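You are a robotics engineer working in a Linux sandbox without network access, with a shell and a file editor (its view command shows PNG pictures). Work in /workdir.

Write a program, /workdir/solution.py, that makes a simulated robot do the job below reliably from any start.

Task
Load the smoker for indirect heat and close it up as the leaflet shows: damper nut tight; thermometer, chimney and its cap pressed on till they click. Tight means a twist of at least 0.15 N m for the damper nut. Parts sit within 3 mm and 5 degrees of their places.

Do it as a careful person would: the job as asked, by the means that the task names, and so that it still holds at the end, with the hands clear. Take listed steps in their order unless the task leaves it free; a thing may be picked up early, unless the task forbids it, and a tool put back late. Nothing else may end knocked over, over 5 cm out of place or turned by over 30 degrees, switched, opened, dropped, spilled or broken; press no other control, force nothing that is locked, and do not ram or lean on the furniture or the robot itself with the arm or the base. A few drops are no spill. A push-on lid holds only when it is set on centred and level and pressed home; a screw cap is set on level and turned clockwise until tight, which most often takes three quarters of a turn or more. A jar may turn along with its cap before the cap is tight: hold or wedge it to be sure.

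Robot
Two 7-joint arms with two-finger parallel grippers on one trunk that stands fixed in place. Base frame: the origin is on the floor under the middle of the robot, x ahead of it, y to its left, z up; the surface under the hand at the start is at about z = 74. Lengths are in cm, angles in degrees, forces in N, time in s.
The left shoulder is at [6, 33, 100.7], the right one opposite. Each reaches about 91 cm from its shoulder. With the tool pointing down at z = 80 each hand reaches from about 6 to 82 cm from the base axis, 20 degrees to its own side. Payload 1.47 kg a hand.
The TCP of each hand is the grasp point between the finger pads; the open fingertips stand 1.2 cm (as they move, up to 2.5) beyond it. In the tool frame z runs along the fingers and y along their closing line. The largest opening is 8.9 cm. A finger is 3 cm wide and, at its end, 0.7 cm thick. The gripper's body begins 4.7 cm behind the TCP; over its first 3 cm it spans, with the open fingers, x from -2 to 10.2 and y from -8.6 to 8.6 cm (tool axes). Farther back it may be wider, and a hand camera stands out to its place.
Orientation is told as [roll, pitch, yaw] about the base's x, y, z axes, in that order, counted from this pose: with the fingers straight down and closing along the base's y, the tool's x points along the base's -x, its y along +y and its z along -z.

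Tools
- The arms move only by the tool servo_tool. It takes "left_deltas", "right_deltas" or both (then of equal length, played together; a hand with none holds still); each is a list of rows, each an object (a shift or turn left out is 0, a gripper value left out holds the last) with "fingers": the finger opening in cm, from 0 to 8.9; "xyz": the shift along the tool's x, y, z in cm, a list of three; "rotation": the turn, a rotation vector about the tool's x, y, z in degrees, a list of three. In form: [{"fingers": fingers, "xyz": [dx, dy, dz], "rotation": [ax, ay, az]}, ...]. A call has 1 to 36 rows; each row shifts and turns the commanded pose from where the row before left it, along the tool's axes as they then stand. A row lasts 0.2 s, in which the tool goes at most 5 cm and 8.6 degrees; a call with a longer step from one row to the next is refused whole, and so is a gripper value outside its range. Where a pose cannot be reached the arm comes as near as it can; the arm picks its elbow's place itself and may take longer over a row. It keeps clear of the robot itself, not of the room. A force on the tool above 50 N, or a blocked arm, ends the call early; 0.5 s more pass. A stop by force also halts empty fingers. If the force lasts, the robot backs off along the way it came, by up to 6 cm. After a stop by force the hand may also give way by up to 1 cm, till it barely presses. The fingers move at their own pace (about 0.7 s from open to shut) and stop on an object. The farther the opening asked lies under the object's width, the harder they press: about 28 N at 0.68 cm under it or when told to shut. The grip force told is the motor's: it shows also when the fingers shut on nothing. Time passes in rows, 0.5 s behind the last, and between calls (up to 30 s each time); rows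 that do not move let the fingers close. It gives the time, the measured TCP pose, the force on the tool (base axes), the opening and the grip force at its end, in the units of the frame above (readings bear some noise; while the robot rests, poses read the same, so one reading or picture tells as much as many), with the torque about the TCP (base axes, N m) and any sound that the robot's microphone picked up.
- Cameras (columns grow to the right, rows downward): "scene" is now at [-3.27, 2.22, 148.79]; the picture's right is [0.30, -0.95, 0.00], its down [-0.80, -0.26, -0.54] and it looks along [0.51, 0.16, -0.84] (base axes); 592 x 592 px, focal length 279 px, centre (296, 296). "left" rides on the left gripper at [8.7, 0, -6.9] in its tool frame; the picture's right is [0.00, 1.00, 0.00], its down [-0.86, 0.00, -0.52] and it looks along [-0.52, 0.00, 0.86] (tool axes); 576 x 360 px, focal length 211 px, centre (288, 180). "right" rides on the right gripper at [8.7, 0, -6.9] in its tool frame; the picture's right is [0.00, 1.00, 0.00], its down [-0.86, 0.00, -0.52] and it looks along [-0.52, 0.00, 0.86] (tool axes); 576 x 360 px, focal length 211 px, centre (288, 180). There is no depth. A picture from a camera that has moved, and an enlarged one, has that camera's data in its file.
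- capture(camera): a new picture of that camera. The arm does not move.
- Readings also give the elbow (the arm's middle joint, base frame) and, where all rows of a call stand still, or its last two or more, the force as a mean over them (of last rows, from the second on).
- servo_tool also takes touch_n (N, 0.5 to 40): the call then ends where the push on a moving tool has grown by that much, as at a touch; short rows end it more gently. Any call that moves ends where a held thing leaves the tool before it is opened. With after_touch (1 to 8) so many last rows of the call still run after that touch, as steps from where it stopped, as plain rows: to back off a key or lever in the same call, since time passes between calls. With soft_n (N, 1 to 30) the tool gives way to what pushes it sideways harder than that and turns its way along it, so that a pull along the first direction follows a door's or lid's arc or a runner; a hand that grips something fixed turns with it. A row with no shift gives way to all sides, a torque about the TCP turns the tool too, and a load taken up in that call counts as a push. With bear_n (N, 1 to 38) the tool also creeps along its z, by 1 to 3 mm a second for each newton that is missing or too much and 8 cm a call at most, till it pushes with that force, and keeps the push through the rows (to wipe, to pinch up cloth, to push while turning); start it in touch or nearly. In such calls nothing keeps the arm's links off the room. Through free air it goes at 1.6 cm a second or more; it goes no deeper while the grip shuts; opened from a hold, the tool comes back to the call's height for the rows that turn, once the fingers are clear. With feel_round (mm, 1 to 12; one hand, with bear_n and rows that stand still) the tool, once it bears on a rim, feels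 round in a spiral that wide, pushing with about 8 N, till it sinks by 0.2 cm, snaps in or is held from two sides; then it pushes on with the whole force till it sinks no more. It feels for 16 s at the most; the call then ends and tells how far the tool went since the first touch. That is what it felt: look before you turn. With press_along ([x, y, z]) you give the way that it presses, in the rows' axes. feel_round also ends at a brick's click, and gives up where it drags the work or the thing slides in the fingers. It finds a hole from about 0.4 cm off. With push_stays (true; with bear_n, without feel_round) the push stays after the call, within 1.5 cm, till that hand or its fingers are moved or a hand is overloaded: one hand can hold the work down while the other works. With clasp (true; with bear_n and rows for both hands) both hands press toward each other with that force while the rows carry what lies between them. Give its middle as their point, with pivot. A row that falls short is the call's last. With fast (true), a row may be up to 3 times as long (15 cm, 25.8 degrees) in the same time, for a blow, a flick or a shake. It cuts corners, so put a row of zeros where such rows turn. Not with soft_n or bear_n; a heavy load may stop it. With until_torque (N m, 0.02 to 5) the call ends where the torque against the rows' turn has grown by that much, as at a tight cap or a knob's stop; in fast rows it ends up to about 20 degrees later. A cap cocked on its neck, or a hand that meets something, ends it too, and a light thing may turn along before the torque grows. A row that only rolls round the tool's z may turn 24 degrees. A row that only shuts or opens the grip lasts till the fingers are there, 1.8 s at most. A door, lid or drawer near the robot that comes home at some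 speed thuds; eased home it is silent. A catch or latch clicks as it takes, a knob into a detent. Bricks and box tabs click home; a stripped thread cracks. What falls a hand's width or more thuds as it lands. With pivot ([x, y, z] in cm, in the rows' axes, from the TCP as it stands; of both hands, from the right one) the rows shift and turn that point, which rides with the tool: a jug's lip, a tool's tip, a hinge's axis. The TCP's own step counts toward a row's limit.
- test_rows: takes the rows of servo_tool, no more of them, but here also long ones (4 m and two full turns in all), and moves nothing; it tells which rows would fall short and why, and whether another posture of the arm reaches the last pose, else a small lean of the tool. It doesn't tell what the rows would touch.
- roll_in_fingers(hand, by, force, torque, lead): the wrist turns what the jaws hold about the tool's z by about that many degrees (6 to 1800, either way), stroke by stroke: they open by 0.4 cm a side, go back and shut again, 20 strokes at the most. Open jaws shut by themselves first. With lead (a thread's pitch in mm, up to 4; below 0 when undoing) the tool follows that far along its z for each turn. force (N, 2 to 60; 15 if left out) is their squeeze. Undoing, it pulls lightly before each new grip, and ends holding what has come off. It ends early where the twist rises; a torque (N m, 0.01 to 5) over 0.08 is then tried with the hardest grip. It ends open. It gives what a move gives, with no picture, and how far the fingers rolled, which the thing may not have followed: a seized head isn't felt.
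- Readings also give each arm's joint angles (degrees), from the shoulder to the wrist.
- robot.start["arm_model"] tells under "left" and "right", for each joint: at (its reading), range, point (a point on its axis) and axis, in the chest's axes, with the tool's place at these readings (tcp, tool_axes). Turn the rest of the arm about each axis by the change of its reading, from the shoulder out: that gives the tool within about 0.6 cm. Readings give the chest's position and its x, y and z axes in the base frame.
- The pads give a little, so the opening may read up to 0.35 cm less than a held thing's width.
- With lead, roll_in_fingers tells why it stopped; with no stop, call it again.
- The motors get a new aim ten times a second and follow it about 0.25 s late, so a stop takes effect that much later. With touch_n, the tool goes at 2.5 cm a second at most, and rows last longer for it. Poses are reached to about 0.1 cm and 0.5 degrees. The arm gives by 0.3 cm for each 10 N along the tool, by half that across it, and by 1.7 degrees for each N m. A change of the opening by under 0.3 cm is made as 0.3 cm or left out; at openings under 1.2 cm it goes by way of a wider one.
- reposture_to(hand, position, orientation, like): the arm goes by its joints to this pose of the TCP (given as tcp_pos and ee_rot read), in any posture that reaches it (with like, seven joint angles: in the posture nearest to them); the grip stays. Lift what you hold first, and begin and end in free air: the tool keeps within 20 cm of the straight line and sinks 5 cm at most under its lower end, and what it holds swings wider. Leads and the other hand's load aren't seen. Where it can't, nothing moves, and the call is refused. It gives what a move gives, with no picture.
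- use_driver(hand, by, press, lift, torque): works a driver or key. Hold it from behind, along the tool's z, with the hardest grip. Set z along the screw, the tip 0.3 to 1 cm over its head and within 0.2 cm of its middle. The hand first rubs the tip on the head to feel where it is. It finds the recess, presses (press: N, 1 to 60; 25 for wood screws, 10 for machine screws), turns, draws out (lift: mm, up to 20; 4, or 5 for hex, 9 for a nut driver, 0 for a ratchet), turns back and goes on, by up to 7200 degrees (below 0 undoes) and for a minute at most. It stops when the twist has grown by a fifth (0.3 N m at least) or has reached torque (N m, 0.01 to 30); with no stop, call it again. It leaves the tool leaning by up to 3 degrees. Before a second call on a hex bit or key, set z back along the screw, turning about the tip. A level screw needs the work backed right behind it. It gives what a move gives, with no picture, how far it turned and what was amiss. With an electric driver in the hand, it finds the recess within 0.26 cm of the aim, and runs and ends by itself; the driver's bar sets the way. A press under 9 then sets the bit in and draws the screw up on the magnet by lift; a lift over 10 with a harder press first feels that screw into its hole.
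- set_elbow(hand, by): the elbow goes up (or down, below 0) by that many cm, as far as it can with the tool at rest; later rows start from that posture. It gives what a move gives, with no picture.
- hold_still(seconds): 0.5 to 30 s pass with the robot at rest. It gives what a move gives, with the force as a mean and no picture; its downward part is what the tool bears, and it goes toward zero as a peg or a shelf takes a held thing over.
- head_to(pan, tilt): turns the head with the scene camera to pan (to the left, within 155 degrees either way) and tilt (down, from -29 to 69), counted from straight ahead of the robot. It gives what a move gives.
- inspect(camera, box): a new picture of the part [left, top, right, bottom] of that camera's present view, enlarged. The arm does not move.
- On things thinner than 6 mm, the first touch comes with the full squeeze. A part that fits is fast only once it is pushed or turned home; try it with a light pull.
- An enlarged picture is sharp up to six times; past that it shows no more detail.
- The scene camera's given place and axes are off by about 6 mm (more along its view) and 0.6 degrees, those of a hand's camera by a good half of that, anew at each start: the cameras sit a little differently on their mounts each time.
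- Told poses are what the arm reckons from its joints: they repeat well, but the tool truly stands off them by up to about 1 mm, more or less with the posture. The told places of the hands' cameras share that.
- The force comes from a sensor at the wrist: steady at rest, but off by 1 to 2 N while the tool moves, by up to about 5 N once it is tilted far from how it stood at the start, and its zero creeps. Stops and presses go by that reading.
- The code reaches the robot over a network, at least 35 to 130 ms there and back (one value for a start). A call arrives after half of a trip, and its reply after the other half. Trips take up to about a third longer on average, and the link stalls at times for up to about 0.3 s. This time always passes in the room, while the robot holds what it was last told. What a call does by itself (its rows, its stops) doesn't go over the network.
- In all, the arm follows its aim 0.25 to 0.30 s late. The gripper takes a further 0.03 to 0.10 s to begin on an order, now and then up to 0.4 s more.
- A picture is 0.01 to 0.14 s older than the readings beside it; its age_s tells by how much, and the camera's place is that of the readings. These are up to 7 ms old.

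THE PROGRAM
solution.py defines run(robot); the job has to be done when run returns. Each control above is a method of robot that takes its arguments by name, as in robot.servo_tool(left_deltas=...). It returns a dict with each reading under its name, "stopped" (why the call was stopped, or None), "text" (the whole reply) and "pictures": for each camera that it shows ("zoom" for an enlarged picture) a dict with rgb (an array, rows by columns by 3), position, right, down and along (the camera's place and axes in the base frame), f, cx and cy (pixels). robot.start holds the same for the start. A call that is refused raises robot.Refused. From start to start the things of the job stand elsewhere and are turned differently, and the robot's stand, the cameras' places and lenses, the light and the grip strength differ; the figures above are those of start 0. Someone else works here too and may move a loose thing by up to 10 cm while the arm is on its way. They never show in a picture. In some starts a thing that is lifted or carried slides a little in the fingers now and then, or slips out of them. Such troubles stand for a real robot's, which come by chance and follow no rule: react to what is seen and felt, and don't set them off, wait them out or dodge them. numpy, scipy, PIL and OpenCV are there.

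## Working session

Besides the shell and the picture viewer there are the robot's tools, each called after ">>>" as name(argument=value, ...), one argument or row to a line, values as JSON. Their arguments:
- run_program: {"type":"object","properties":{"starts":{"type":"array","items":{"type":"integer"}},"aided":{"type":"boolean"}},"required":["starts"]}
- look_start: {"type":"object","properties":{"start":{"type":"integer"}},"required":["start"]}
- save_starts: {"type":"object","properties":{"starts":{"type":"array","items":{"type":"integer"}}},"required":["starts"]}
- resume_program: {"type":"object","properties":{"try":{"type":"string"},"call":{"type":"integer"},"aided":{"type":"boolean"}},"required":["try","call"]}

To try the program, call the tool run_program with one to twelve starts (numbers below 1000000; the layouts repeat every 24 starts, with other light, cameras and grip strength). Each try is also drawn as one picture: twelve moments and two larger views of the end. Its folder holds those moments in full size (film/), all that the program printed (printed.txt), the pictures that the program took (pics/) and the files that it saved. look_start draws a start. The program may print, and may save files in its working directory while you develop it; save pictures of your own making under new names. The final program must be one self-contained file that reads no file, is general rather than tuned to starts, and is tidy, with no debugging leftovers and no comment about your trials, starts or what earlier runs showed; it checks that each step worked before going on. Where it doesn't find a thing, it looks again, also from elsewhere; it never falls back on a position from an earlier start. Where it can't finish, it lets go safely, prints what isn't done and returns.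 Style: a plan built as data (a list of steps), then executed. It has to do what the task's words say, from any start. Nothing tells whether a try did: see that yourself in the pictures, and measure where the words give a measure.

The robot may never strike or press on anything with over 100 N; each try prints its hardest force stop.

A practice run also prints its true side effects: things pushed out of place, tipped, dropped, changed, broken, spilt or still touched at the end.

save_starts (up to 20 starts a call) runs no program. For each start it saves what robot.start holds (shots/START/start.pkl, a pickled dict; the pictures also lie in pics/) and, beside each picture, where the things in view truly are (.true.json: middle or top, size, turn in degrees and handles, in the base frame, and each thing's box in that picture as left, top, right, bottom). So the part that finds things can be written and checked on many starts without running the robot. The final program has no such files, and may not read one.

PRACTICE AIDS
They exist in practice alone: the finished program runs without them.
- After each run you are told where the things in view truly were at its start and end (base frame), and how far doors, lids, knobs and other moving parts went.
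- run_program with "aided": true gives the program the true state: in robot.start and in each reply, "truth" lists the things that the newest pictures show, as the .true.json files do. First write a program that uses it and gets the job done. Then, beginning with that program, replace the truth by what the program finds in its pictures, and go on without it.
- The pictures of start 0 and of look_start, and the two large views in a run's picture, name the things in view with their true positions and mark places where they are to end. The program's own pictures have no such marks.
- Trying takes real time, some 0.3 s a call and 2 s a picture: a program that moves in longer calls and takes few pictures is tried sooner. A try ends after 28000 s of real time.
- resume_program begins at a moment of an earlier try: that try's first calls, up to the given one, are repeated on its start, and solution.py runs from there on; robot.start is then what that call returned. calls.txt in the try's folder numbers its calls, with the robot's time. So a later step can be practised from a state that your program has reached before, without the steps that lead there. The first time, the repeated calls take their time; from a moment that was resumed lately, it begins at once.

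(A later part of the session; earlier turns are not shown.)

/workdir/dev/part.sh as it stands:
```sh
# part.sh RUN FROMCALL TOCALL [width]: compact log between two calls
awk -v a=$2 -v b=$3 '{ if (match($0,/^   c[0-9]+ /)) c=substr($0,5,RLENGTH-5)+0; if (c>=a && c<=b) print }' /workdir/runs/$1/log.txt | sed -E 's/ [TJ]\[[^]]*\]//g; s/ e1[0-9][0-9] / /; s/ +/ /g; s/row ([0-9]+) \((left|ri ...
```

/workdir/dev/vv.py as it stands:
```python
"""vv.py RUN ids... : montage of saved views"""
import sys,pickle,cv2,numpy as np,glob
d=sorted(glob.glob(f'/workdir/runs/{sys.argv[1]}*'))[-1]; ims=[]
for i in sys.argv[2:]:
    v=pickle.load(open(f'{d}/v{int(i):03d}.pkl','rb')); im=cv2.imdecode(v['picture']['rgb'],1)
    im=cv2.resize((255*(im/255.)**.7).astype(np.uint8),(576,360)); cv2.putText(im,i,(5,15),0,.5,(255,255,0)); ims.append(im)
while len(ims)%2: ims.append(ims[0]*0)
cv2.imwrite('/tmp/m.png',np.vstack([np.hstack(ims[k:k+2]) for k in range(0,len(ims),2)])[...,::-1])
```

```bash
cd /workdir; sh dev/sm.sh 035_start20 | head -30 | cut -c1-1500; echo; sh dev/part.sh 035_start20 440 600 200 | grep -v "^ load" | cut -c1-200 | head -150
```

```text
#### 035_start20
|0 find parts c0 |1 baske c32 e0.5/0 T-3,-1,0/1 |2 centre baske c68 |3 briqu c68 e2.8/2 T-2,3,0/0 <briqu -0.3,-0.3,0.0 c109> e1.6/2 T2,-1,0/-2 |4 briqu c120 e1.9/0 T0,2,0/0 <briqu -0.4,0.0,0.0 c167> e2.0/1 T-1,-2,0/-1 |5 briqu c178 e0.9/1 T0,0,0/-2 |6 briqu c212 e1.0/1 T0,1,0/1 |7 briqu c246 
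   !Trying to put the briquette in its place: the briquette left the fingers.
 |7 briqu c280 e2.2/5 T1,0,0/-4 e1.1/1 T0,-1,0/-2 |8 briqu c356 e2.8/2 T-3,0,0/-2 <briqu -0.2,-0.3,0.0 c397> e1.9/1 T-1,-2,0/-1 |9 centre baske c407 |10 stick c407 e3.5/0 T-3,-2,0/0 
   !Trying to put the hickory stick in its place: the hickory stick is off its place.
 |10 stick c440 SLID e1.7/2 T1,0,0/-2 |11 stick c484 
   !Trying to put the hickory stick in its place: the hickory stick does not go down.
 |11 stick c576 
   !Trying to put the hickory stick in its place: there is no way to grip the hickory stick.
 |11 stick c588 
   !Trying to put the hickory stick in its place: there is no way to grip the hickory stick.
 |11 stick c638 
   !Trying to put the hickory stick in its place: there is no way to grip the hickory stick.
   !Not done: put the hickory stick in its place.
   !END calls 652 t 867.4 real 1233


 c442 589s l 5 p[56.75,7.18,91.79] r[0.0,1.2,100.1] F[0.2,-0.7,0.2] w8.9 g0.2 
 c445 592s l 14 p[51.65,8.01,91.08] r[0.0,-11.0,20.2] F[0.4,-0.9,0.4] w8.9 g0.1 
 refit v138,139 charcoal basket s0.68 n6 at[56.29 9.67 79.86] yaw -88.4 tilt 0.0 d[-0. 0.01 0. ] | truth d[-0.01 -0.03 -0.04] yaw -88.0 tilt 0
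 c448 595s l 5 p[51.37,10.9,92.47] r[0.0,-10.6,20.1] F[0.3,-0.9,0.4] w8.9 g0.1 
 c451 598s l 12 p[55.17,7.73,92.52] r[-0.1,-10.7,79.9] F[0.1,-0.8,0.2] w8.9 g0.0 
 refit v140,141 hickory stick s0.79 n6 at[56.01 12.58 81.28] yaw -87.9 tilt 0.0 d[0. 0.01 0. ] | truth d[ 0.01 -0.02 -0.02] yaw 92.0 tilt 0
 choose 0.2s hickory stick [56.01 12.58 81.28] yaw -88 tilt 0 sup 0.79 left cost 8.01 open 3.1 drop 0.70 tilts 10/0/0 tip[ 0.09 -3.6 1.69] to [56.21 12.29 80.1 ]
 c456 604s l 20 p[52.42,11.94,91.2] r[-10.3,0.0,-178.1] F[0.3,-0.8,0.2] w3.07 g0.0 
 refit v142 hickory stick s0.79 n6 at[56.01 12.57 81.28] yaw -87.9 tilt 0.0 d[ 0. -0.01 0. ] | truth d[ 0.01 -0.03 -0.02] yaw 92.0 tilt 0
 c458 606s l 8 {'touch_n': 4} p[52.42,11.92,88.33] r[-9.8,0.0,-177.6] F[0.4,-0.9,0.6] w3.07 g0.0 
 c459 608s l 4 {'touch_n': 4} p[52.47,11.87,86.8] r[-10.3,0.0,-178.1] F[0.6,-1.0,0.2] w3.07 g0.0 
 refit v143 hickory stick s0.83 n6 at[56.01 12.56 81.28] yaw -87.9 tilt 0.0 d[ 0. -0.01 0. ] | truth d[ 0.01 -0.04 -0.02] yaw 92.0 tilt 0
 c461 610s l 7 {'touch_n': 4} p[52.36,11.87,84.24] r[-9.8,0.0,-178.1] F[0.3,-0.9,0.1] w3.07 g0.1 
 c462 611s l 2 p[52.41,11.9,84.27] r[-9.8,0.1,-177.8] F[0.3,-0.8,0.6] w2.5 g27.9 
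 c463 613s l 3 p[52.36,11.91,85.28] r[-9.8,0.0,-177.9] F[0.4,-0.9,0.1] w2.5 g27.7 
 c464 614s l 3 p[52.38,11.9,88.28] r[-9.7,0.0,-177.9] F[0.6,-0.6,0.0] w2.5 g27.9 
 c467 616s l 6 p[52.46,12.12,90.03] r[-0.6,0.6,-178.6] F[0.3,-0.8,0.0] w2.5 g28.0 
 c469 618s l 9 {'touch_n': 3} p[52.45,12.19,86.52] r[-0.6,0.6,-178.6] F[0.4,-0.6,0.3] w2.5 g27.6 
 c470 620s l 4 {'touch_n': 3} p[52.53,12.11,84.98] r[-0.1,0.5,-179.1] F[0.7,-0.8,0.1] w2.5 g28.1 
 c472 621s l 2 p[52.52,12.11,84.98] r[-0.1,0.5,-179.1] F[0.5,-0.8,0.6] w3.07 g0.0 
 c473 623s l 4 p[52.53,12.11,87.02] r[-0.1,0.5,-179.1] F[0.2,-0.6,0.5] w3.07 g0.0 
 c474 624s l 4 p[52.53,12.07,93.03] r[-0.1,0.5,-179.1] F[0.1,-0.7,0.5] w3.07 g0.2 
 refit v147 hickory stick s0.81 n1 at[56.15 12.14 81.28] yaw -90.2 tilt 0.0 d[-0.13 -0.1 0. ] | truth d[-0.05 -0.06 -0.02] yaw 90.0 tilt 0
The hickory stick is 0.17 cm and 1.8 degrees off its place.
 TRUE offset hickory stick [ 0.12 -0.01 -0. ] yaw -2 tilt 0
 c477 628s l 12 p[57.17,0.08,98.44] r[-0.3,16.1,-180.0] F[0.1,-0.9,0.6] w8.9 g0.1 
 c480 632s l 15 p[58.04,8.22,96.38] r[0.2,-10.9,-99.8] F[0.4,-1.1,0.6] w8.9 g0.1 
 c483 639s l 33 p[52.72,-3.09,97.72] r[-0.1,1.2,39.8] F[0.3,-0.8,0.3] w8.9 g0.0 
 refit v148,149,150 charcoal basket s0.56 n3 at[56.29 9.67 79.86] yaw -88.4 tilt 0.0 d[0. 0. 0.] | truth d[-0.01 -0.03 -0.04] yaw -88.0 tilt 0
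 refit v148,149,150 briquette s0.61 n3 at[61.1 12.35 78.7 ] yaw -90.6 tilt 0.0 d[0. 0. 0.] | truth d[ 0. -0.05 0. ] yaw -90.0 tilt 0
 refit v148,149,150 briquette s0.49 n3 at[50.99 12.19 78.7 ] yaw -89.5 tilt 0.0 d[0. 0. 0.] | truth d[-0.01 -0.01 0. ] yaw -179.0 tilt 0
 refit v148,149,150 briquette s0.44 n3 at[56.44 7.12 78.7 ] yaw -87.7 tilt 0.0 d[0. 0. 0.] | truth d[-0.06 -0.08 0. ] yaw 3.0 tilt 0
 refit v148,149,150 briquette s0.53 n3 at[61.28 7.18 78.7 ] yaw -89.5 tilt 0.0 d[0. 0. 0.] | truth d[-0.02 -0.12 0. ] yaw 90.0 tilt 0
 refit v148,149,150 briquette s0.51 n3 at[51.14 6.89 78.7 ] yaw -89.5 tilt 0.0 d[0. 0. 0.] | truth d[-0.06 -0.11 0. ] yaw 91.0 tilt 0
 refit v148,149,150 hickory stick s0.72 n3 at[56.15 12.14 81.28] yaw -90.2 tilt 0.0 d[0. 0. 0.] | truth d[-0.05 -0.06 -0.02] yaw 90.0 tilt 0
== step 11 put the hickory stick in its place call 484 t 639.2 real 903
 choose 0.2s hickory stick [43.17 1.46 75.18] yaw -2 tilt 0 sup 0.67 left cost 8.59 open 4.2 drop 0.00 tilts 25/0/0 tip[-0.02 -3.6 1.25] to [56.36 7.05 80.1 ]
 c488 646s l 16 p[42.1,-2.03,84.57] r[-24.7,-0.2,87.8] F[0.6,-0.7,0.4] w4.19 g0.1 
 refit v151 hickory stick s0.76 n6 at[43.18 1.47 75.18] yaw -2.1 tilt 0.0 d[0.01 0.01 0. ] | truth d[-0.02 -0.03 -0.02] yaw -2.0 tilt 0
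 c490 647s l 2 p[41.89,-2.15,84.56] r[-24.7,-0.2,87.8] F[0.5,-0.8,0.5] w4.19 g0.0 
 c491 650s l 8 {'touch_n': 4} p[41.91,-2.09,81.55] r[-25.0,0.0,87.8] F[0.5,-1.1,0.7] w4.19 g0.0 
 c492 651s l 4 {'touch_n': 4} p[41.99,-2.13,80.01] r[-25.0,0.0,87.8] F[0.7,-1.0,0.3] w4.19 g0.0 
 refit v152 hickory stick s0.76 n6 at[43.19 1.51 75.18] yaw -2.1 tilt 0.0 d[0.01 0.04 0. ] | truth d[-0.01 0.01 -0.02] yaw -2.0 tilt 0
 c494 653s l 7 {'touch_n': 4} p[41.95,-2.05,77.53] r[-25.0,0.0,88.3] F[0.7,-0.8,0.5] w4.19 g0.0 
 c495 655s l 2 p[42.0,-2.13,77.76] r[-25.3,0.1,88.3] F[0.0,-1.0,4.3] w2.72 g27.6 
 c496 656s l 3 p[41.96,-2.07,78.52] r[-25.2,0.1,88.3] F[0.1,-0.9,0.1] w2.56 g28.5 
 c497 657s l 3 p[41.95,-2.01,81.51] r[-25.2,0.1,88.3] F[0.3,-1.1,-0.3] w2.56 g27.6 
 c500 662s l 19 p[60.07,7.12,89.05] r[0.0,0.0,-178.6] F[0.3,-0.8,0.3] w2.56 g28.0 
 c502 664s l 7 {'touch_n': 3} p[60.11,7.09,86.26] r[-0.1,0.0,-178.6] F[-0.1,-0.8,-0.1] w2.56 g28.3 
 c503 665s l 4 {'touch_n': 3} p[59.98,7.25,84.73] r[-0.1,0.0,-178.2] F[0.2,-0.7,0.3] w2.56 g28.1 
 c505 667s l 2 p[60.09,7.16,84.77] r[-0.1,0.0,-178.1] F[0.1,-0.7,0.3] w2.56 g27.7 
 c506 668s l 7 {'touch_n': 3} p[60.05,7.14,84.43] r[-0.1,0.0,-178.2] F[0.4,-0.7,0.6] w2.56 g27.6 row 5: TOUCH 
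 c507 669s l 2 p[60.01,7.16,85.02] r[-0.1,0.0,-178.2] F[0.2,-0.6,-0.1] w2.56 g28.3 
 c509 670s l 2 p[60.26,7.15,85.01] r[-0.1,0.0,-178.1] F[0.1,-0.8,0.2] w2.56 g28.1 
 c510 671s l 2 p[60.13,7.17,84.99] r[-0.1,0.0,-178.2] F[0.0,-1.1,0.2] w2.56 g28.2 
 c511 674s l 8 {'touch_n': 3} p[60.19,7.13,84.42] r[-0.1,0.1,-178.7] F[0.3,-0.9,0.8] w2.56 g27.9 row 7: TOUCH 
 c512 674s l 2 p[60.14,7.16,85.03] r[0.0,0.1,-178.6] F[0.2,-1.0,-0.2] w2.56 g27.9 
 c514 676s l 2 p[59.94,7.12,85.03] r[0.0,0.1,-178.7] F[0.3,-1.0,0.2] w2.56 g27.9 
 c515 678s l 8 {'touch_n': 3} p[59.93,7.09,84.42] r[-0.1,0.1,-178.6] F[0.7,-1.1,0.6] w2.56 g27.6 row 7: TOUCH 
 c516 679s l 2 p[59.84,7.16,85.01] r[0.4,0.1,-178.1] F[0.2,-0.8,0.1] w2.56 g27.9 
 c518 680s l 2 p[60.04,6.93,85.01] r[0.4,0.1,-178.1] F[0.1,-0.9,0.1] w2.56 g27.8 
 c519 682s l 8 {'touch_n': 3} p[60.12,6.84,84.41] r[-0.1,0.1,-178.6] F[0.6,-1.0,0.6] w2.56 g27.8 row 6: TOUCH 
 c520 683s l 2 p[60.08,6.88,85.04] r[-0.1,0.1,-178.6] F[0.3,-0.6,0.0] w2.56 g28.0 
 c522 684s l 2 p[60.03,7.37,85.01] r[-0.1,0.1,-178.6] F[0.4,-0.7,-0.2] w2.56 g27.8 
 c523 686s l 8 {'touch_n': 3} p[60.02,7.34,84.41] r[-0.1,0.1,-178.6] F[0.4,-0.7,1.1] w2.56 g28.1 row 6: TOUCH 
 c524 687s l 2 p[60.02,7.37,85.04] r[-0.1,0.1,-178.6] F[0.0,-1.0,-0.1] w2.56 g27.8 
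 c526 688s l 2 p[60.33,7.19,84.99] r[-0.1,0.1,-178.6] F[0.2,-0.7,0.3] w2.56 g28.5 
 c527 690s l 8 {'touch_n': 3} p[60.41,7.16,84.43] r[-0.1,-0.3,-178.1] F[0.5,-0.9,1.1] w2.56 g28.0 row 7: TOUCH 
 c528 691s l 2 p[60.32,7.22,84.98] r[-0.1,-0.4,-178.1] F[0.5,-0.8,-0.2] w2.56 g27.9 
 c530 692s l 2 p[59.75,7.11,85.02] r[-0.1,-0.4,-178.1] F[0.4,-0.9,0.4] w2.56 g27.8 
 c531 694s l 8 {'touch_n': 3} p[59.84,7.09,84.42] r[-0.1,0.2,-178.6] F[0.5,-1.0,0.8] w2.56 g27.8 row 7: TOUCH 
 c532 695s l 2 p[59.81,7.09,85.01] r[-0.1,0.1,-178.6] F[0.7,-0.8,-0.2] w2.56 g27.9 
 c534 696s l 2 p[60.21,6.94,85.0] r[-0.1,0.2,-178.6] F[0.6,-0.8,0.1] w2.56 g28.2 
 c535 698s l 8 {'touch_n': 3} p[60.25,6.93,84.4] r[-0.1,0.2,-178.6] F[0.7,-0.7,0.9] w2.56 g27.8 row 7: TOUCH 
 c536 700s l 2 p[60.22,6.96,85.0] r[-0.1,0.1,-178.6] F[0.3,-0.9,0.3] w2.56 g28.3 
 c538 701s l 2 p[59.87,6.9,84.98] r[-0.1,0.1,-178.6] F[0.2,-1.0,0.1] w2.56 g28.7 
 c539 703s l 8 {'touch_n': 3} p[59.85,6.9,84.41] r[-0.1,-0.3,-178.1] F[0.9,-0.9,0.8] w2.56 g28.1 row 7: TOUCH 
 c540 704s l 2 p[59.79,6.92,84.97] r[-0.1,-0.3,-178.1] F[0.3,-0.8,0.0] w2.56 g28.0 
 c542 705s l 2 p[60.3,7.35,84.99] r[-0.1,-0.3,-178.1] F[0.2,-1.0,0.4] w2.56 g27.2 
 c543 706s l 2 p[60.18,7.45,84.99] r[-0.1,-0.3,-178.1] F[0.1,-1.0,0.1] w2.56 g28.1 
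 c544 708s l 8 {'touch_n': 3} p[60.2,7.43,84.43] r[0.4,0.2,-178.6] F[0.2,-1.0,0.5] w2.53 g28.4 row 6: TOUCH 
 c545 709s l 2 p[60.23,7.41,85.0] r[0.4,0.2,-178.6] F[0.4,-0.8,0.0] w2.53 g28.0 
 c547 710s l 2 p[59.84,7.38,85.01] r[0.4,0.2,-178.6] F[0.3,-0.8,0.1] w2.53 g27.5 
 c548 712s l 8 {'touch_n': 3} p[59.91,7.33,84.42] r[-0.1,-0.2,-178.6] F[0.6,-1.0,1.0] w2.53 g27.7 row 7: TOUCH 
 c549 713s l 2 p[59.85,7.36,85.04] r[0.0,-0.3,-178.6] F[0.6,-1.1,-0.1] w2.53 g27.5 
 c551 714s l 2 p[60.08,7.17,85.03] r[-0.1,-0.3,-178.6] F[0.3,-0.9,0.0] w2.53 g27.8 
 c552 716s l 8 {'touch_n': 3} p[60.14,7.16,84.43] r[0.0,-0.2,-178.1] F[0.4,-1.1,1.1] w2.53 g28.3 row 7: TOUCH 
 c553 717s l 2 p[60.11,7.18,85.02] r[0.0,-0.2,-178.1] F[0.1,-1.2,0.2] w2.53 g27.7 
 c555 718s l 2 p[59.98,7.16,84.97] r[0.0,-0.2,-178.1] F[0.2,-1.1,0.2] w2.53 g27.6 
 c556 720s l 8 {'touch_n': 3} p[60.01,7.15,84.43] r[-0.1,0.3,-178.4] F[0.3,-1.2,0.8] w2.53 g28.0 row 7: TOUCH 
 c557 721s l 2 p[59.96,7.18,85.04] r[-0.1,0.3,-178.3] F[0.4,-1.1,0.0] w2.53 g27.7 
 c559 723s l 6 p[59.97,7.1,92.09] r[-0.1,0.3,-178.4] F[0.4,-1.4,0.2] w2.53 g28.4 
 c561 728s l 19 p[42.89,-2.22,83.28] r[-0.5,0.1,88.0] F[0.5,-1.3,0.2] w2.53 g27.8 row 19: the force on the tool passed its limit at 50 N (the readings are from after the stop); the commanded pose is n
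 c562 729s l 10 {'touch_n': 3} p[42.88,-2.22,83.27] r[-0.5,0.1,88.0] F[-0.7,-0.6,1.0] w2.53 g28.2 row 2: TOUCH 
 c563 730s l 2 p[42.72,-2.29,83.32] r[-0.8,0.1,88.0] F[-3.7,-0.3,2.8] w3.04 g0.1 
 c564 731s l 4 p[43.0,-2.25,85.22] r[-0.5,0.1,88.0] F[0.2,-1.0,0.5] w3.14 g0.0 
 c565 733s l 4 p[42.93,-2.23,91.26] r[-0.5,0.1,88.0] F[0.1,-0.8,0.3] w3.14 g0.2 
 c567 736s l 10 p[39.75,-7.91,97.68] r[0.1,1.4,79.9] F[0.3,-1.0,0.7] w8.9 g0.1 
 c570 740s l 14 p[29.45,-0.55,95.66] r[0.3,-10.8,-0.1] F[0.2,-0.9,0.4] w8.9 g0.1 
 c573 746s l 25 p[25.74,52.01,109.93] r[-0.2,0.1,100.1] F[0.4,-1.0,0.6] w8.9 g0.1 
 c575 752s r 26 p[41.31,1.32,98.88] r[0.1,16.2,-100.1] F[-0.3,0.4,-0.4] w8.9 g0.0 
 refit v171,170,169 firebox s0.59 n6 at[56.58 0.1 81.44] yaw -88.5 tilt 0.0 d[-0. 0. 0.] | truth d[-0.02 0.1 0.09] yaw -89.0 tilt 0
 refit v169,171,170 heat baffle s0.77 n6 at[ 43.41 -13.28 77.17] yaw 2.7 tilt 0.0 d[-0.02 -0. -0. ] | truth d[ 0.01 0.02 -0.03] yaw 3.0 tilt 0
 refit v170,169,171 cooking grate s0.45 n6 at[ 55.34 -31.76 75.92] yaw 90.7 tilt 0.0 d[-0.01 -0. 0. ] | truth d[0.04 0.04 0.02] yaw -90.0 tilt 0
 refit v170,171,169 brisket s0.67 n6 at[ 34.8 -16.63 76. ] yaw 163.0 tilt 0.0 d[-0.03 -0.03 -0. ] | truth d[-0. -0.03 -0. ] yaw -17.0 tilt 0
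 search 1 least 0.55 0.4s: hickory stick [46.17 -0.03 75.18] yaw 2 tilt 0 sup 0.71
Trying to put the hickory stick in its place: the hickory stick does not go down.
== step 11 put the hickory stick in its place call 576 t 751.8 real 1066
 c578 756s r 11 p[56.17,9.01,92.06] r[0.0,16.1,-99.7] F[-0.4,0.6,-0.3] w8.9 g0.1 
 c581 760s r 14 p[51.68,11.39,91.17] r[0.1,-10.7,-20.2] F[-0.4,0.0,0.3] w8.9 g0.1 
 refit v172,173 charcoal basket s0.76 n5 at[56.31 9.78 79.86] yaw -88.2 tilt 0.0 d[0.03 0.1 0. ] | truth d[ 0.01 0.08 -0.04] yaw -88.0 tilt 0
 c584 763s r 11 p[41.28,-0.06,86.27] r[0.1,-10.7,-0.1] F[-0.3,0.3,0.0] w8.9 g0.0 
 c587 767s r 14 p[44.98,6.37,94.09] r[0.0,1.0,-79.7] F[-0.5,0.1,0.0] w8.9 g0.1 
 refit v174,175 hickory stick s0.69 n5 at[46.19 -0.02 75.18] yaw 2.4 tilt 0.0 d[0.02 0.01 0. ] | truth d[-0.01 -0.02 -0.02] yaw 50.0 tilt 90
 choose 0.1s hickory stick [46.19 -0.02 75.18] yaw 2 tilt 0 sup 0.69 None
Trying to put the hickory stick in its place: there is no way to grip the hickory stick.
== step 11 put the hickory stick in its place call 588 t 767.1 real 1092
 c590 778s r 29 p[25.86,-52.05,109.94] r[0.0,0.2,-100.1] F[-0.3,0.2,0.0] w8.9 g0.0 
 c592 782s l 16 p[42.72,27.85,102.53] r[0.1,31.3,95.3] F[0.5,-1.0,0.5] w8.9 g0.1 
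 c596 786s l 15 p[42.72,55.85,102.67] r[0.0,31.3,94.8] F[0.8,-0.9,0.5] w8.9 g0.0 
 c600 790s l 12 p[25.98,51.95,109.97] r[-0.2,-0.2,100.2] F[0.9,-0.5,0.7] w8.9 g0.0 
```

```bash
cd /workdir; sh dev/part.sh 035_start2 525 700 220 | grep -v "^ c[0-9]" | cut -c1-230 | head -90; tail -20 runs/035_start2/printed.txt | cut -c1-300
```

```text
 refit v156 heat baffle s0.80 n1 at[57.19 18.89 80.07] yaw -92.2 tilt 0.0 d[0. 0. 0.] | truth d[-0.01 -0.01 -0.03] yaw 88.0 tilt 0
The heat baffle is 0.16 cm and 0.2 degrees off its place.
 TRUE offset heat baffle [-0.06 -0.03 -0. ] yaw 1 tilt 0
== step 15 put the grease cup in its place call 532 t 725.5 real 1039
 freely v[157, 158, 159] 1.8s grease cup [72.29 38.85 76.25] yaw -1 tilt 0 sup 0.68 
 choose 0.3s grease cup [72.29 38.85 76.25] yaw -1 tilt 0 sup 0.68 left cost 0.40 open 5.7 drop 0.00 tilts 7/8/0 tip[0.07 0.11 2.91] to [56.36 2.6 78.25]
 refit v160 grease cup s0.73 n4 at[72.31 38.86 76.25] yaw -2.2 tilt 0.0 d[ 0.01 0.01 -0. ]
 refit v161 grease cup s0.71 n5 at[72.32 38.86 76.25] yaw -2.2 tilt 0.0 d[ 0.01 0. -0. ]
 refit v163,164,165 firebox s0.56 n6 at[56.93 16.58 81.44] yaw -92.4 tilt 0.0 d[-0.01 -0. 0. ] | truth d[-0.17 0.08 0.09] yaw -93.0 tilt 0
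 refit v163,165,164 lid s0.77 n6 at[57.84 49.78 79.15] yaw -90.4 tilt 0.0 d[ 0.01 -0. -0. ] | truth d[-0.06 -0.02 -0.05] yaw -91.0 tilt 0
 refit v163,164,165 chimney pipe GONE s0.16 n5 at[88.05 48.25 75.95] yaw -28.7 tilt 90.0 d[0. 0. 0.]
 search 2 least 0.55 1.2s: 
 search 2 least 0.43 1.2s: 
 search 2 least 0.33 1.2s: chimney pipe [54.82 36.36 75.95] yaw 180 tilt 90 sup 0.41
 hunt v[163, 164, 165] 6.0s: 
 TRUTH moved grease cup [72.3 38.8 76.2] -> [82.7 46.3 76.2] tilt 80 call 580
 fit v166,167,168,169,170,171,172,173,174,175,176,177,178,179,180,181 bench sup 0.61 at[61.31 17.1 96. ] yaw 0.1 tilt 0.0 d[0.02 0.01 0. ] r[ 0. 0. -0.]
 refit v167,166,172,180 firebox s0.42 n6 at[57.02 16.61 81.44] yaw -92.6 tilt 0.0 d[ 0.1 0.03 -0. ] | truth d[-0.08 0.11 0.09] yaw -93.0 tilt 0
 refit v177,176,175,172 fittings board s0.71 n6 at[ 69.59 -16.68 75.5 ] yaw -89.9 tilt 0.0 d[-0.02 -0.12 0. ]
 refit v171,176,170,174 cooking grate s0.67 n6 at[ 56. -15.77 75.92] yaw 89.5 tilt 0.0 d[0. 0.03 0. ] | truth d[-0.1 0.13 0.02] yaw -91.0 tilt 0
 refit v173,167,172,166 brisket s0.77 n6 at[36.13 3.66 76. ] yaw 171.7 tilt 0.0 d[-0.01 -0. -0. ] | truth d[ 0.03 -0.04 -0. ] yaw -8.0 tilt 0
 refit v169,178,168,180 lid s0.73 n6 at[57.84 49.78 79.15] yaw -90.4 tilt 0.0 d[ 0. -0. -0.] | truth d[-0.06 -0.02 -0.05] yaw -91.0 tilt 0
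 refit v175,181,174,180 vent damper s0.62 n6 at[76.22 7.75 74.4 ] yaw 18.5 tilt 0.0 d[-0.01 -0.01 -0. ] | truth d[-0.08 0.05 -0. ] yaw -162.0 tilt 0
 refit v181,175,180,174 damper nut s0.70 n6 at[75.03 19.9 74.8 ] yaw -0.4 tilt 0.0 d[-0.02 -0.01 -0. ]
 refit v177,175,176,174 thermometer s0.61 n6 at[ 73.71 -13.62 75.55] yaw 0.2 tilt 0.0 d[ 0.07 0.09 -0. ]
 refit v169,168,178,180 chimney pipe GONE s0.10 n3 at[54.82 36.36 75.95] yaw 179.9 tilt 90.0 d[0. 0. 0.]
 refit v177,175,176,174 chimney cap s0.77 n6 at[ 81.11 -27.14 75.8 ] yaw -0.7 tilt 0.0 d[ 0.02 -0.01 -0. ]
 search 2 least 0.55 2.0s: 
 search 2 least 0.43 2.0s: chimney pipe [89.89 51.62 75.95] yaw -29 tilt 90 sup 0.54
 search 1 least 0.33 0.8s: 
 fit v2,167,1,166,7,16 firebox sup 0.46 at[57.04 16.62 81.44] yaw -92.8 tilt 0.0 d[ 0.01 0.04 -0. ] r[ 0. 0. -0.1] | truth d[-0.06 0.12 0.09] yaw -93.0 tilt 0
 fit v12,177,10,11,6,176 fittings board sup 0.73 at[ 69.61 -16.7 75.5 ] yaw -90.0 tilt 0.0 d[ 0.02 -0.02 0. ] r[ 0. -0. -0.1]
 fit v6,171,11,5,176,170 cooking grate sup 0.65 at[ 56.02 -15.77 75.92] yaw 89.4 tilt 0.0 d[0.02 0. 0. ] r[ 0. 0. -0.1] | truth d[-0.08 0.13 0.02] yaw -91.0 tilt 0
 fit v8,173,167,7,172,166 brisket sup 0.78 at[36.14 3.68 76. ] yaw 171.7 tilt 0.0 d[ 0.01 0.02 -0. ] r[0. 0. 0.] | truth d[ 0.04 -0.02 -0. ] yaw -8.0 tilt 0
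 fit v163,4,169,165,13,3 lid sup 0.75 at[57.84 49.79 79.15] yaw -90.5 tilt 0.0 d[-0.01 0.01 -0. ] r[-0. 0. -0.] | truth d[-0.06 -0.01 -0.05] yaw -91.0 tilt 0
 fit v10,175,181,16,12,9 vent damper sup 0.70 at[76.24 7.73 74.4 ] yaw 18.5 tilt 0.0 d[ 0.02 -0.02 -0. ] r[ 0. -0. -0.] | truth d[-0.06 0.03 -0. ] yaw -162.0 tilt 0
 fit v181,16,10,175,180,15 damper nut sup 0.68 at[75.04 19.89 74.8 ] yaw -0.3 tilt 0.0 d[ 0.02 -0.01 -0. ] r[-0. 0. 0.1]
 fit v12,177,175,10,11,176 thermometer sup 0.62 at[ 73.72 -13.6 75.55] yaw 0.2 tilt 0.0 d[ 0.02 0.02 -0. ] r[-0. -0. 0.]
 fit v179,178,180,181,174 chimney pipe sup 0.54 at[89.87 51.6 75.95] yaw -28.5 tilt 90.0 d[-0.02 -0.02 -0. ] r[-0. -0. 0.1]
 fit v177,12,175,176,11,174 chimney cap sup 0.79 at[ 81.12 -27.15 75.8 ] yaw -0.9 tilt 0.0 d[ 0.01 -0.01 -0. ] r[-0. -0. -0.2]
 hunt v[166, 167, 168, 169, 170, 171, 172, 173, 174, 175, 176, 177, 178, 179, 180, 181] 7.0s: grease cup [ 49.02 -18.28 77.35] yaw -83 tilt 109 sup 0.37; grease cup [ 49.04 -18.19 77.28] yaw 94 tilt 62 sup 0.37; grease c
 freely v[182, 183, 184] 2.2s grease cup [ 50.08 -17.68 76.83] yaw -8 tilt 80 sup 0.25 
 freely v[185, 186, 187] 2.3s grease cup [ 49.33 -21.06 76.32] yaw 9 tilt 104 sup 0.21 
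 freely v[188, 189, 190] 2.0s grease cup [ 49.8 -25.69 77.56] yaw -91 tilt 82 sup 0.31 
 refit v191,192,193 firebox s0.57 n6 at[57.02 16.62 81.44] yaw -92.7 tilt 0.0 d[-0.02 -0. -0. ] | truth d[-0.08 0.12 0.09] yaw -93.0 tilt 0
 refit v191,192,193 lid s0.77 n6 at[57.83 49.79 79.15] yaw -90.5 tilt 0.0 d[-0. -0. -0.] | truth d[-0.07 -0.01 -0.05] yaw -91.0 tilt 0
 refit v192,193,191 damper nut s0.50 n6 at[75.05 19.88 74.8 ] yaw -0.2 tilt 0.0 d[ 0. -0. -0.]
 refit v192,193,191 chimney pipe s0.51 n6 at[89.86 51.6 75.95] yaw -28.2 tilt 90.0 d[-0.01 -0.01 0. ]
 search 1 least 0.55 0.4s: 
 search 1 least 0.43 0.4s: 
 search 1 least 0.33 0.4s: 
 hunt v[191, 192, 193] 6.5s: 
Trying to put the grease cup in its place: the grease cup is nowhere to be seen.
== step 15 put the grease cup in its place call 643 t 916.6 real 1313
 refit v194,195 firebox s0.48 n6 at[57.02 16.62 81.44] yaw -92.6 tilt 0.0 d[0. 0. 0.] | truth d[-0.08 0.12 0.09] yaw -93.0 tilt 0
 refit v198,196,197 fittings board s0.56 n6 at[ 69.61 -16.72 75.5 ] yaw -90.0 tilt 0.0 d[-0. -0.02 0. ]
 refit v198,196,197 cooking grate s0.53 n6 at[ 55.98 -15.77 75.92] yaw 89.5 tilt 0.0 d[-0.04 0. 0. ] | truth d[-0.12 0.13 0.02] yaw -91.0 tilt 0
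 refit v196,198,197 brisket s0.73 n6 at[36.14 3.68 76. ] yaw 171.7 tilt 0.0 d[ 0. 0. -0.] | truth d[ 0.04 -0.02 -0. ] yaw -8.0 tilt 0
 refit v196,197,198 lid s0.62 n6 at[57.83 49.79 79.15] yaw -90.5 tilt 0.0 d[ 0. -0. -0.] | truth d[-0.07 -0.01 -0.05] yaw -91.0 tilt 0
 refit v196,198,197 vent damper s0.51 n6 at[76.24 7.73 74.4 ] yaw 18.5 tilt 0.0 d[ 0. -0. -0.] | truth d[-0.06 0.03 -0. ] yaw -162.0 tilt 0
 refit v196,197,198 damper nut s0.49 n6 at[75.05 19.88 74.8 ] yaw -0.1 tilt 0.0 d[ 0. 0. -0.]
 refit v198,196,197 thermometer s0.62 n6 at[ 73.72 -13.6 75.55] yaw 0.3 tilt 0.0 d[-0. -0. -0.]
 refit v197,196,198 chimney pipe s0.48 n6 at[89.86 51.6 75.95] yaw -28.2 tilt 90.0 d[-0. 0. 0.]
 refit v196,197,198 chimney cap s0.53 n6 at[ 81.12 -27.15 75.8 ] yaw -1.3 tilt 0.0 d[ 0. -0. -0.]
 search 1 least 0.55 1.4s: firebox [57. 16.58 81.44] yaw -93 tilt 0 sup 0.51
 search 1 least 0.55 0.4s: 
 search 1 least 0.43 0.4s: 
 search 1 least 0.33 0.4s: 
 fit v199,200,201,202,203,204,205,206,207,208,209,210,211,212,213,214 bench sup 0.53 at[61.3 17.14 96. ] yaw 0.1 tilt 0.0 d[-0.01 0.04 0. ] r[ 0. -0. -0.]
 refit v200,199,205,214 firebox s0.48 n6 at[57. 16.59 81.44] yaw -92.7 tilt 0.0 d[-0.01 0.02 -0. ] | truth d[-0.1 0.09 0.09] yaw -93.0 tilt 0
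 refit v210,208,209,204 fittings board s0.73 n6 at[ 69.61 -16.48 75.5 ] yaw -90.0 tilt 0.0 d[ 0.01 0.24 -0. ]
 refit v204,209,203,210 cooking grate s0.71 n6 at[ 56.01 -15.78 75.92] yaw 89.5 tilt 0.0 d[ 0.03 -0.01 0. ] | truth d[-0.09 0.12 0.02] yaw -91.0 tilt 0
 refit v206,205,200,199 brisket s0.75 n6 at[36.16 3.68 76. ] yaw 171.7 tilt 0.0 d[ 0.01 -0. -0. ] | truth d[ 0.06 -0.02 -0. ] yaw -8.0 tilt 0
 refit v202,211,201,212 lid s0.73 n6 at[57.83 49.79 79.15] yaw -90.5 tilt 0.0 d[ 0. -0. -0.] | truth d[-0.07 -0.01 -0.05] yaw -91.0 tilt 0
 refit v208,214,210,207 vent damper s0.71 n6 at[76.24 7.73 74.4 ] yaw 18.6 tilt 0.0 d[ 0. 0. -0.] | truth d[-0.06 0.03 -0. ] yaw -162.0 tilt 0
 refit v214,208,213,207 damper nut s0.68 n6 at[75.05 19.89 74.8 ] yaw -0.1 tilt 0.0 d[ 0. 0.01 -0. ]
 refit v210,208,209,207 thermometer s0.59 n6 at[ 73.74 -13.6 75.55] yaw 0.3 tilt 0.0 d[ 0.01 -0. -0. ]
 refit v212,214,211,213 chimney pipe s0.51 n6 at[89.83 51.6 75.95] yaw -28.2 tilt 90.0 d[-0.02 0.01 -0. ]
 refit v210,209,207,208 chimney cap s0.74 n6 at[ 81.12 -27.15 75.8 ] yaw -1.3 tilt 0.0 d[ 0. 0. -0.]
 search 1 least 0.55 0.9s: 
 search 1 least 0.43 0.8s: 
 search 1 least 0.33 0.8s: 
 fit v200,196,199,205,214,197 firebox sup 0.48 at[57. 16.61 81.44] yaw -92.7 tilt 0.0 d[ 0. 0.03 -0. ] r[ 0. -0. -0.1] | truth d[-0.1 0.11 0.09] yaw -93.0 tilt 0
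 fit v12,210,177,10,208,209 fittings board sup 0.73 at[ 69.62 -16.5 75.5 ] yaw -90.0 tilt 0.0 d[ 0. -0.02 -0. ] r[0. 0. 0.]
 fit v204,6,171,209,11,5 cooking grate sup 0.68 at[ 56.03 -15.77 75.92] yaw 89.5 tilt 0.0 d[0.03 0. 0. ] r[0. 0. 0.] | truth d[-0.07 0.13 0.02] yaw -91.0 tilt 0
 fit v206,8,173,167,205,7 brisket sup 0.78 at[36.17 3.68 76. ] yaw 171.8 tilt 0.0 d[ 0.01 -0. -0. ] r[-0. 0. 0.] | truth d[ 0.07 -0.02 -0. ] yaw -8.0 tilt 0
 fit v163,202,4,169,165,191 lid sup 0.75 at[57.84 49.78 79.15] yaw -90.5 tilt 0.0 d[-0. -0.01 -0. ] r[0. 0. 0.] | truth d[-0.06 -0.02 -0.05] yaw -91.0 tilt 0
 fit v10,208,175,181,16,214 vent damper sup 0.68 at[76.24 7.72 74.4 ] yaw 18.6 tilt 0.0 d[-0. -0.01 -0. ] r[ 0. -0. 0.] | truth d[-0.06 0.02 -0. ] yaw -162.0 tilt 0
 fit v181,16,214,10,208,175 damper nut sup 0.67 at[75.03 19.89 74.8 ] yaw 0.0 tilt 0.0 d[-0.01 -0. -0. ] r[-0. 0. 0.1]
 fit v12,210,177,175,10,208 thermometer sup 0.60 at[ 73.74 -13.6 75.55] yaw 0.4 tilt 0.0 d[ 0. -0. -0.] r[-0. -0. 0.1]
```

```bash
cd /workdir; sh dev/part.sh 035_start2 532 580 260 | grep  "^ c[0-9]\|load\|test" | cut -c1-260 | head -40; python dev/vv.py 035_start2 161 162 163 164 165 178 179 180 191
```

```text
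 c534 730s l 16 p[71.58,38.94,88.5] r[0.1,16.3,-179.8] F[0.2,0.4,0.0] w8.88 g0.0 
 c537 735s l 20 p[69.89,34.59,87.45] r[0.1,-10.7,59.8] F[0.2,0.4,-0.1] w8.88 g0.1 
 c540 744s l 36 p[69.92,43.12,87.43] r[0.1,-10.8,-60.1] F[0.1,0.1,0.0] w8.88 g0.0 
 c545 750s l 15 p[72.13,38.69,86.34] r[-0.1,7.7,-121.2] F[0.1,0.2,-0.1] w5.67 g0.0 
 c547 753s l 8 {'touch_n': 4} p[72.28,38.66,83.24] r[-0.1,7.7,-121.2] F[0.1,0.1,0.1] w5.67 g0.2 
 c548 754s l 4 {'touch_n': 4} p[72.21,38.67,81.86] r[0.3,7.4,-121.1] F[0.2,0.1,-0.1] w5.67 g0.0 
 c550 757s l 7 {'touch_n': 4} p[72.21,38.67,79.3] r[-0.4,7.3,-121.2] F[0.4,0.3,-0.3] w5.67 g0.1 
 c551 759s l 2 p[72.16,38.74,79.36] r[-0.3,7.3,-121.2] F[0.3,0.1,-0.1] w3.88 g16.2 
 c553 760s l 3 p[72.23,38.69,80.37] r[-0.4,7.3,-121.2] F[0.3,0.1,-0.4] w3.88 g16.5 
 c554 762s l 3 p[72.18,38.68,83.32] r[-0.3,7.3,-121.2] F[0.2,0.1,-0.3] w3.4 g0.0 row 3: the held thing left the tool; the commanded pose is now the measured one 
 c555 763s l 2 p[72.18,38.68,83.33] r[-0.3,7.3,-121.2] F[0.3,0.1,-0.2] w4.0 g0.0 
 c556 764s l 4 p[72.16,38.71,85.33] r[-0.3,7.3,-121.2] F[0.0,0.0,-0.3] w4.0 g0.0 
 c557 766s l 4 p[72.16,38.7,91.29] r[-0.3,7.3,-121.2] F[0.0,0.0,-0.3] w4.0 g0.2 
 c559 769s l 9 p[72.37,37.46,95.42] r[0.2,31.3,-120.0] F[-0.2,0.3,-0.2] w8.88 g0.1 
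 c562 773s l 15 p[67.01,46.94,93.28] r[-0.1,-10.6,-39.9] F[0.2,0.0,-0.3] w8.88 g0.1 
 c565 781s l 36 p[69.52,32.76,93.16] r[0.2,-10.6,59.7] F[0.1,0.1,-0.3] w8.88 g0.1 
 c566 782s l 2 p[69.53,32.74,93.18] r[0.1,-10.6,59.9] F[0.1,0.0,-0.3] w8.88 g0.0 
 c569 797s l 18 p[36.65,21.78,102.46] r[-0.3,31.1,94.7] F[0.2,0.2,-0.1] w8.88 g0.0 
 c573 801s l 15 p[36.55,49.91,102.58] r[0.1,31.3,95.3] F[0.0,0.0,-0.1] w8.88 g0.0 
 c577 804s l 10 p[25.97,51.97,110.02] r[0.1,0.1,99.9] F[-0.1,0.0,-0.4] w8.88 g0.2 
 c579 808s r 12 p[36.63,-35.86,102.57] r[0.2,30.9,-94.7] F[0.1,-0.7,0.6] w8.88 g0.1 
```

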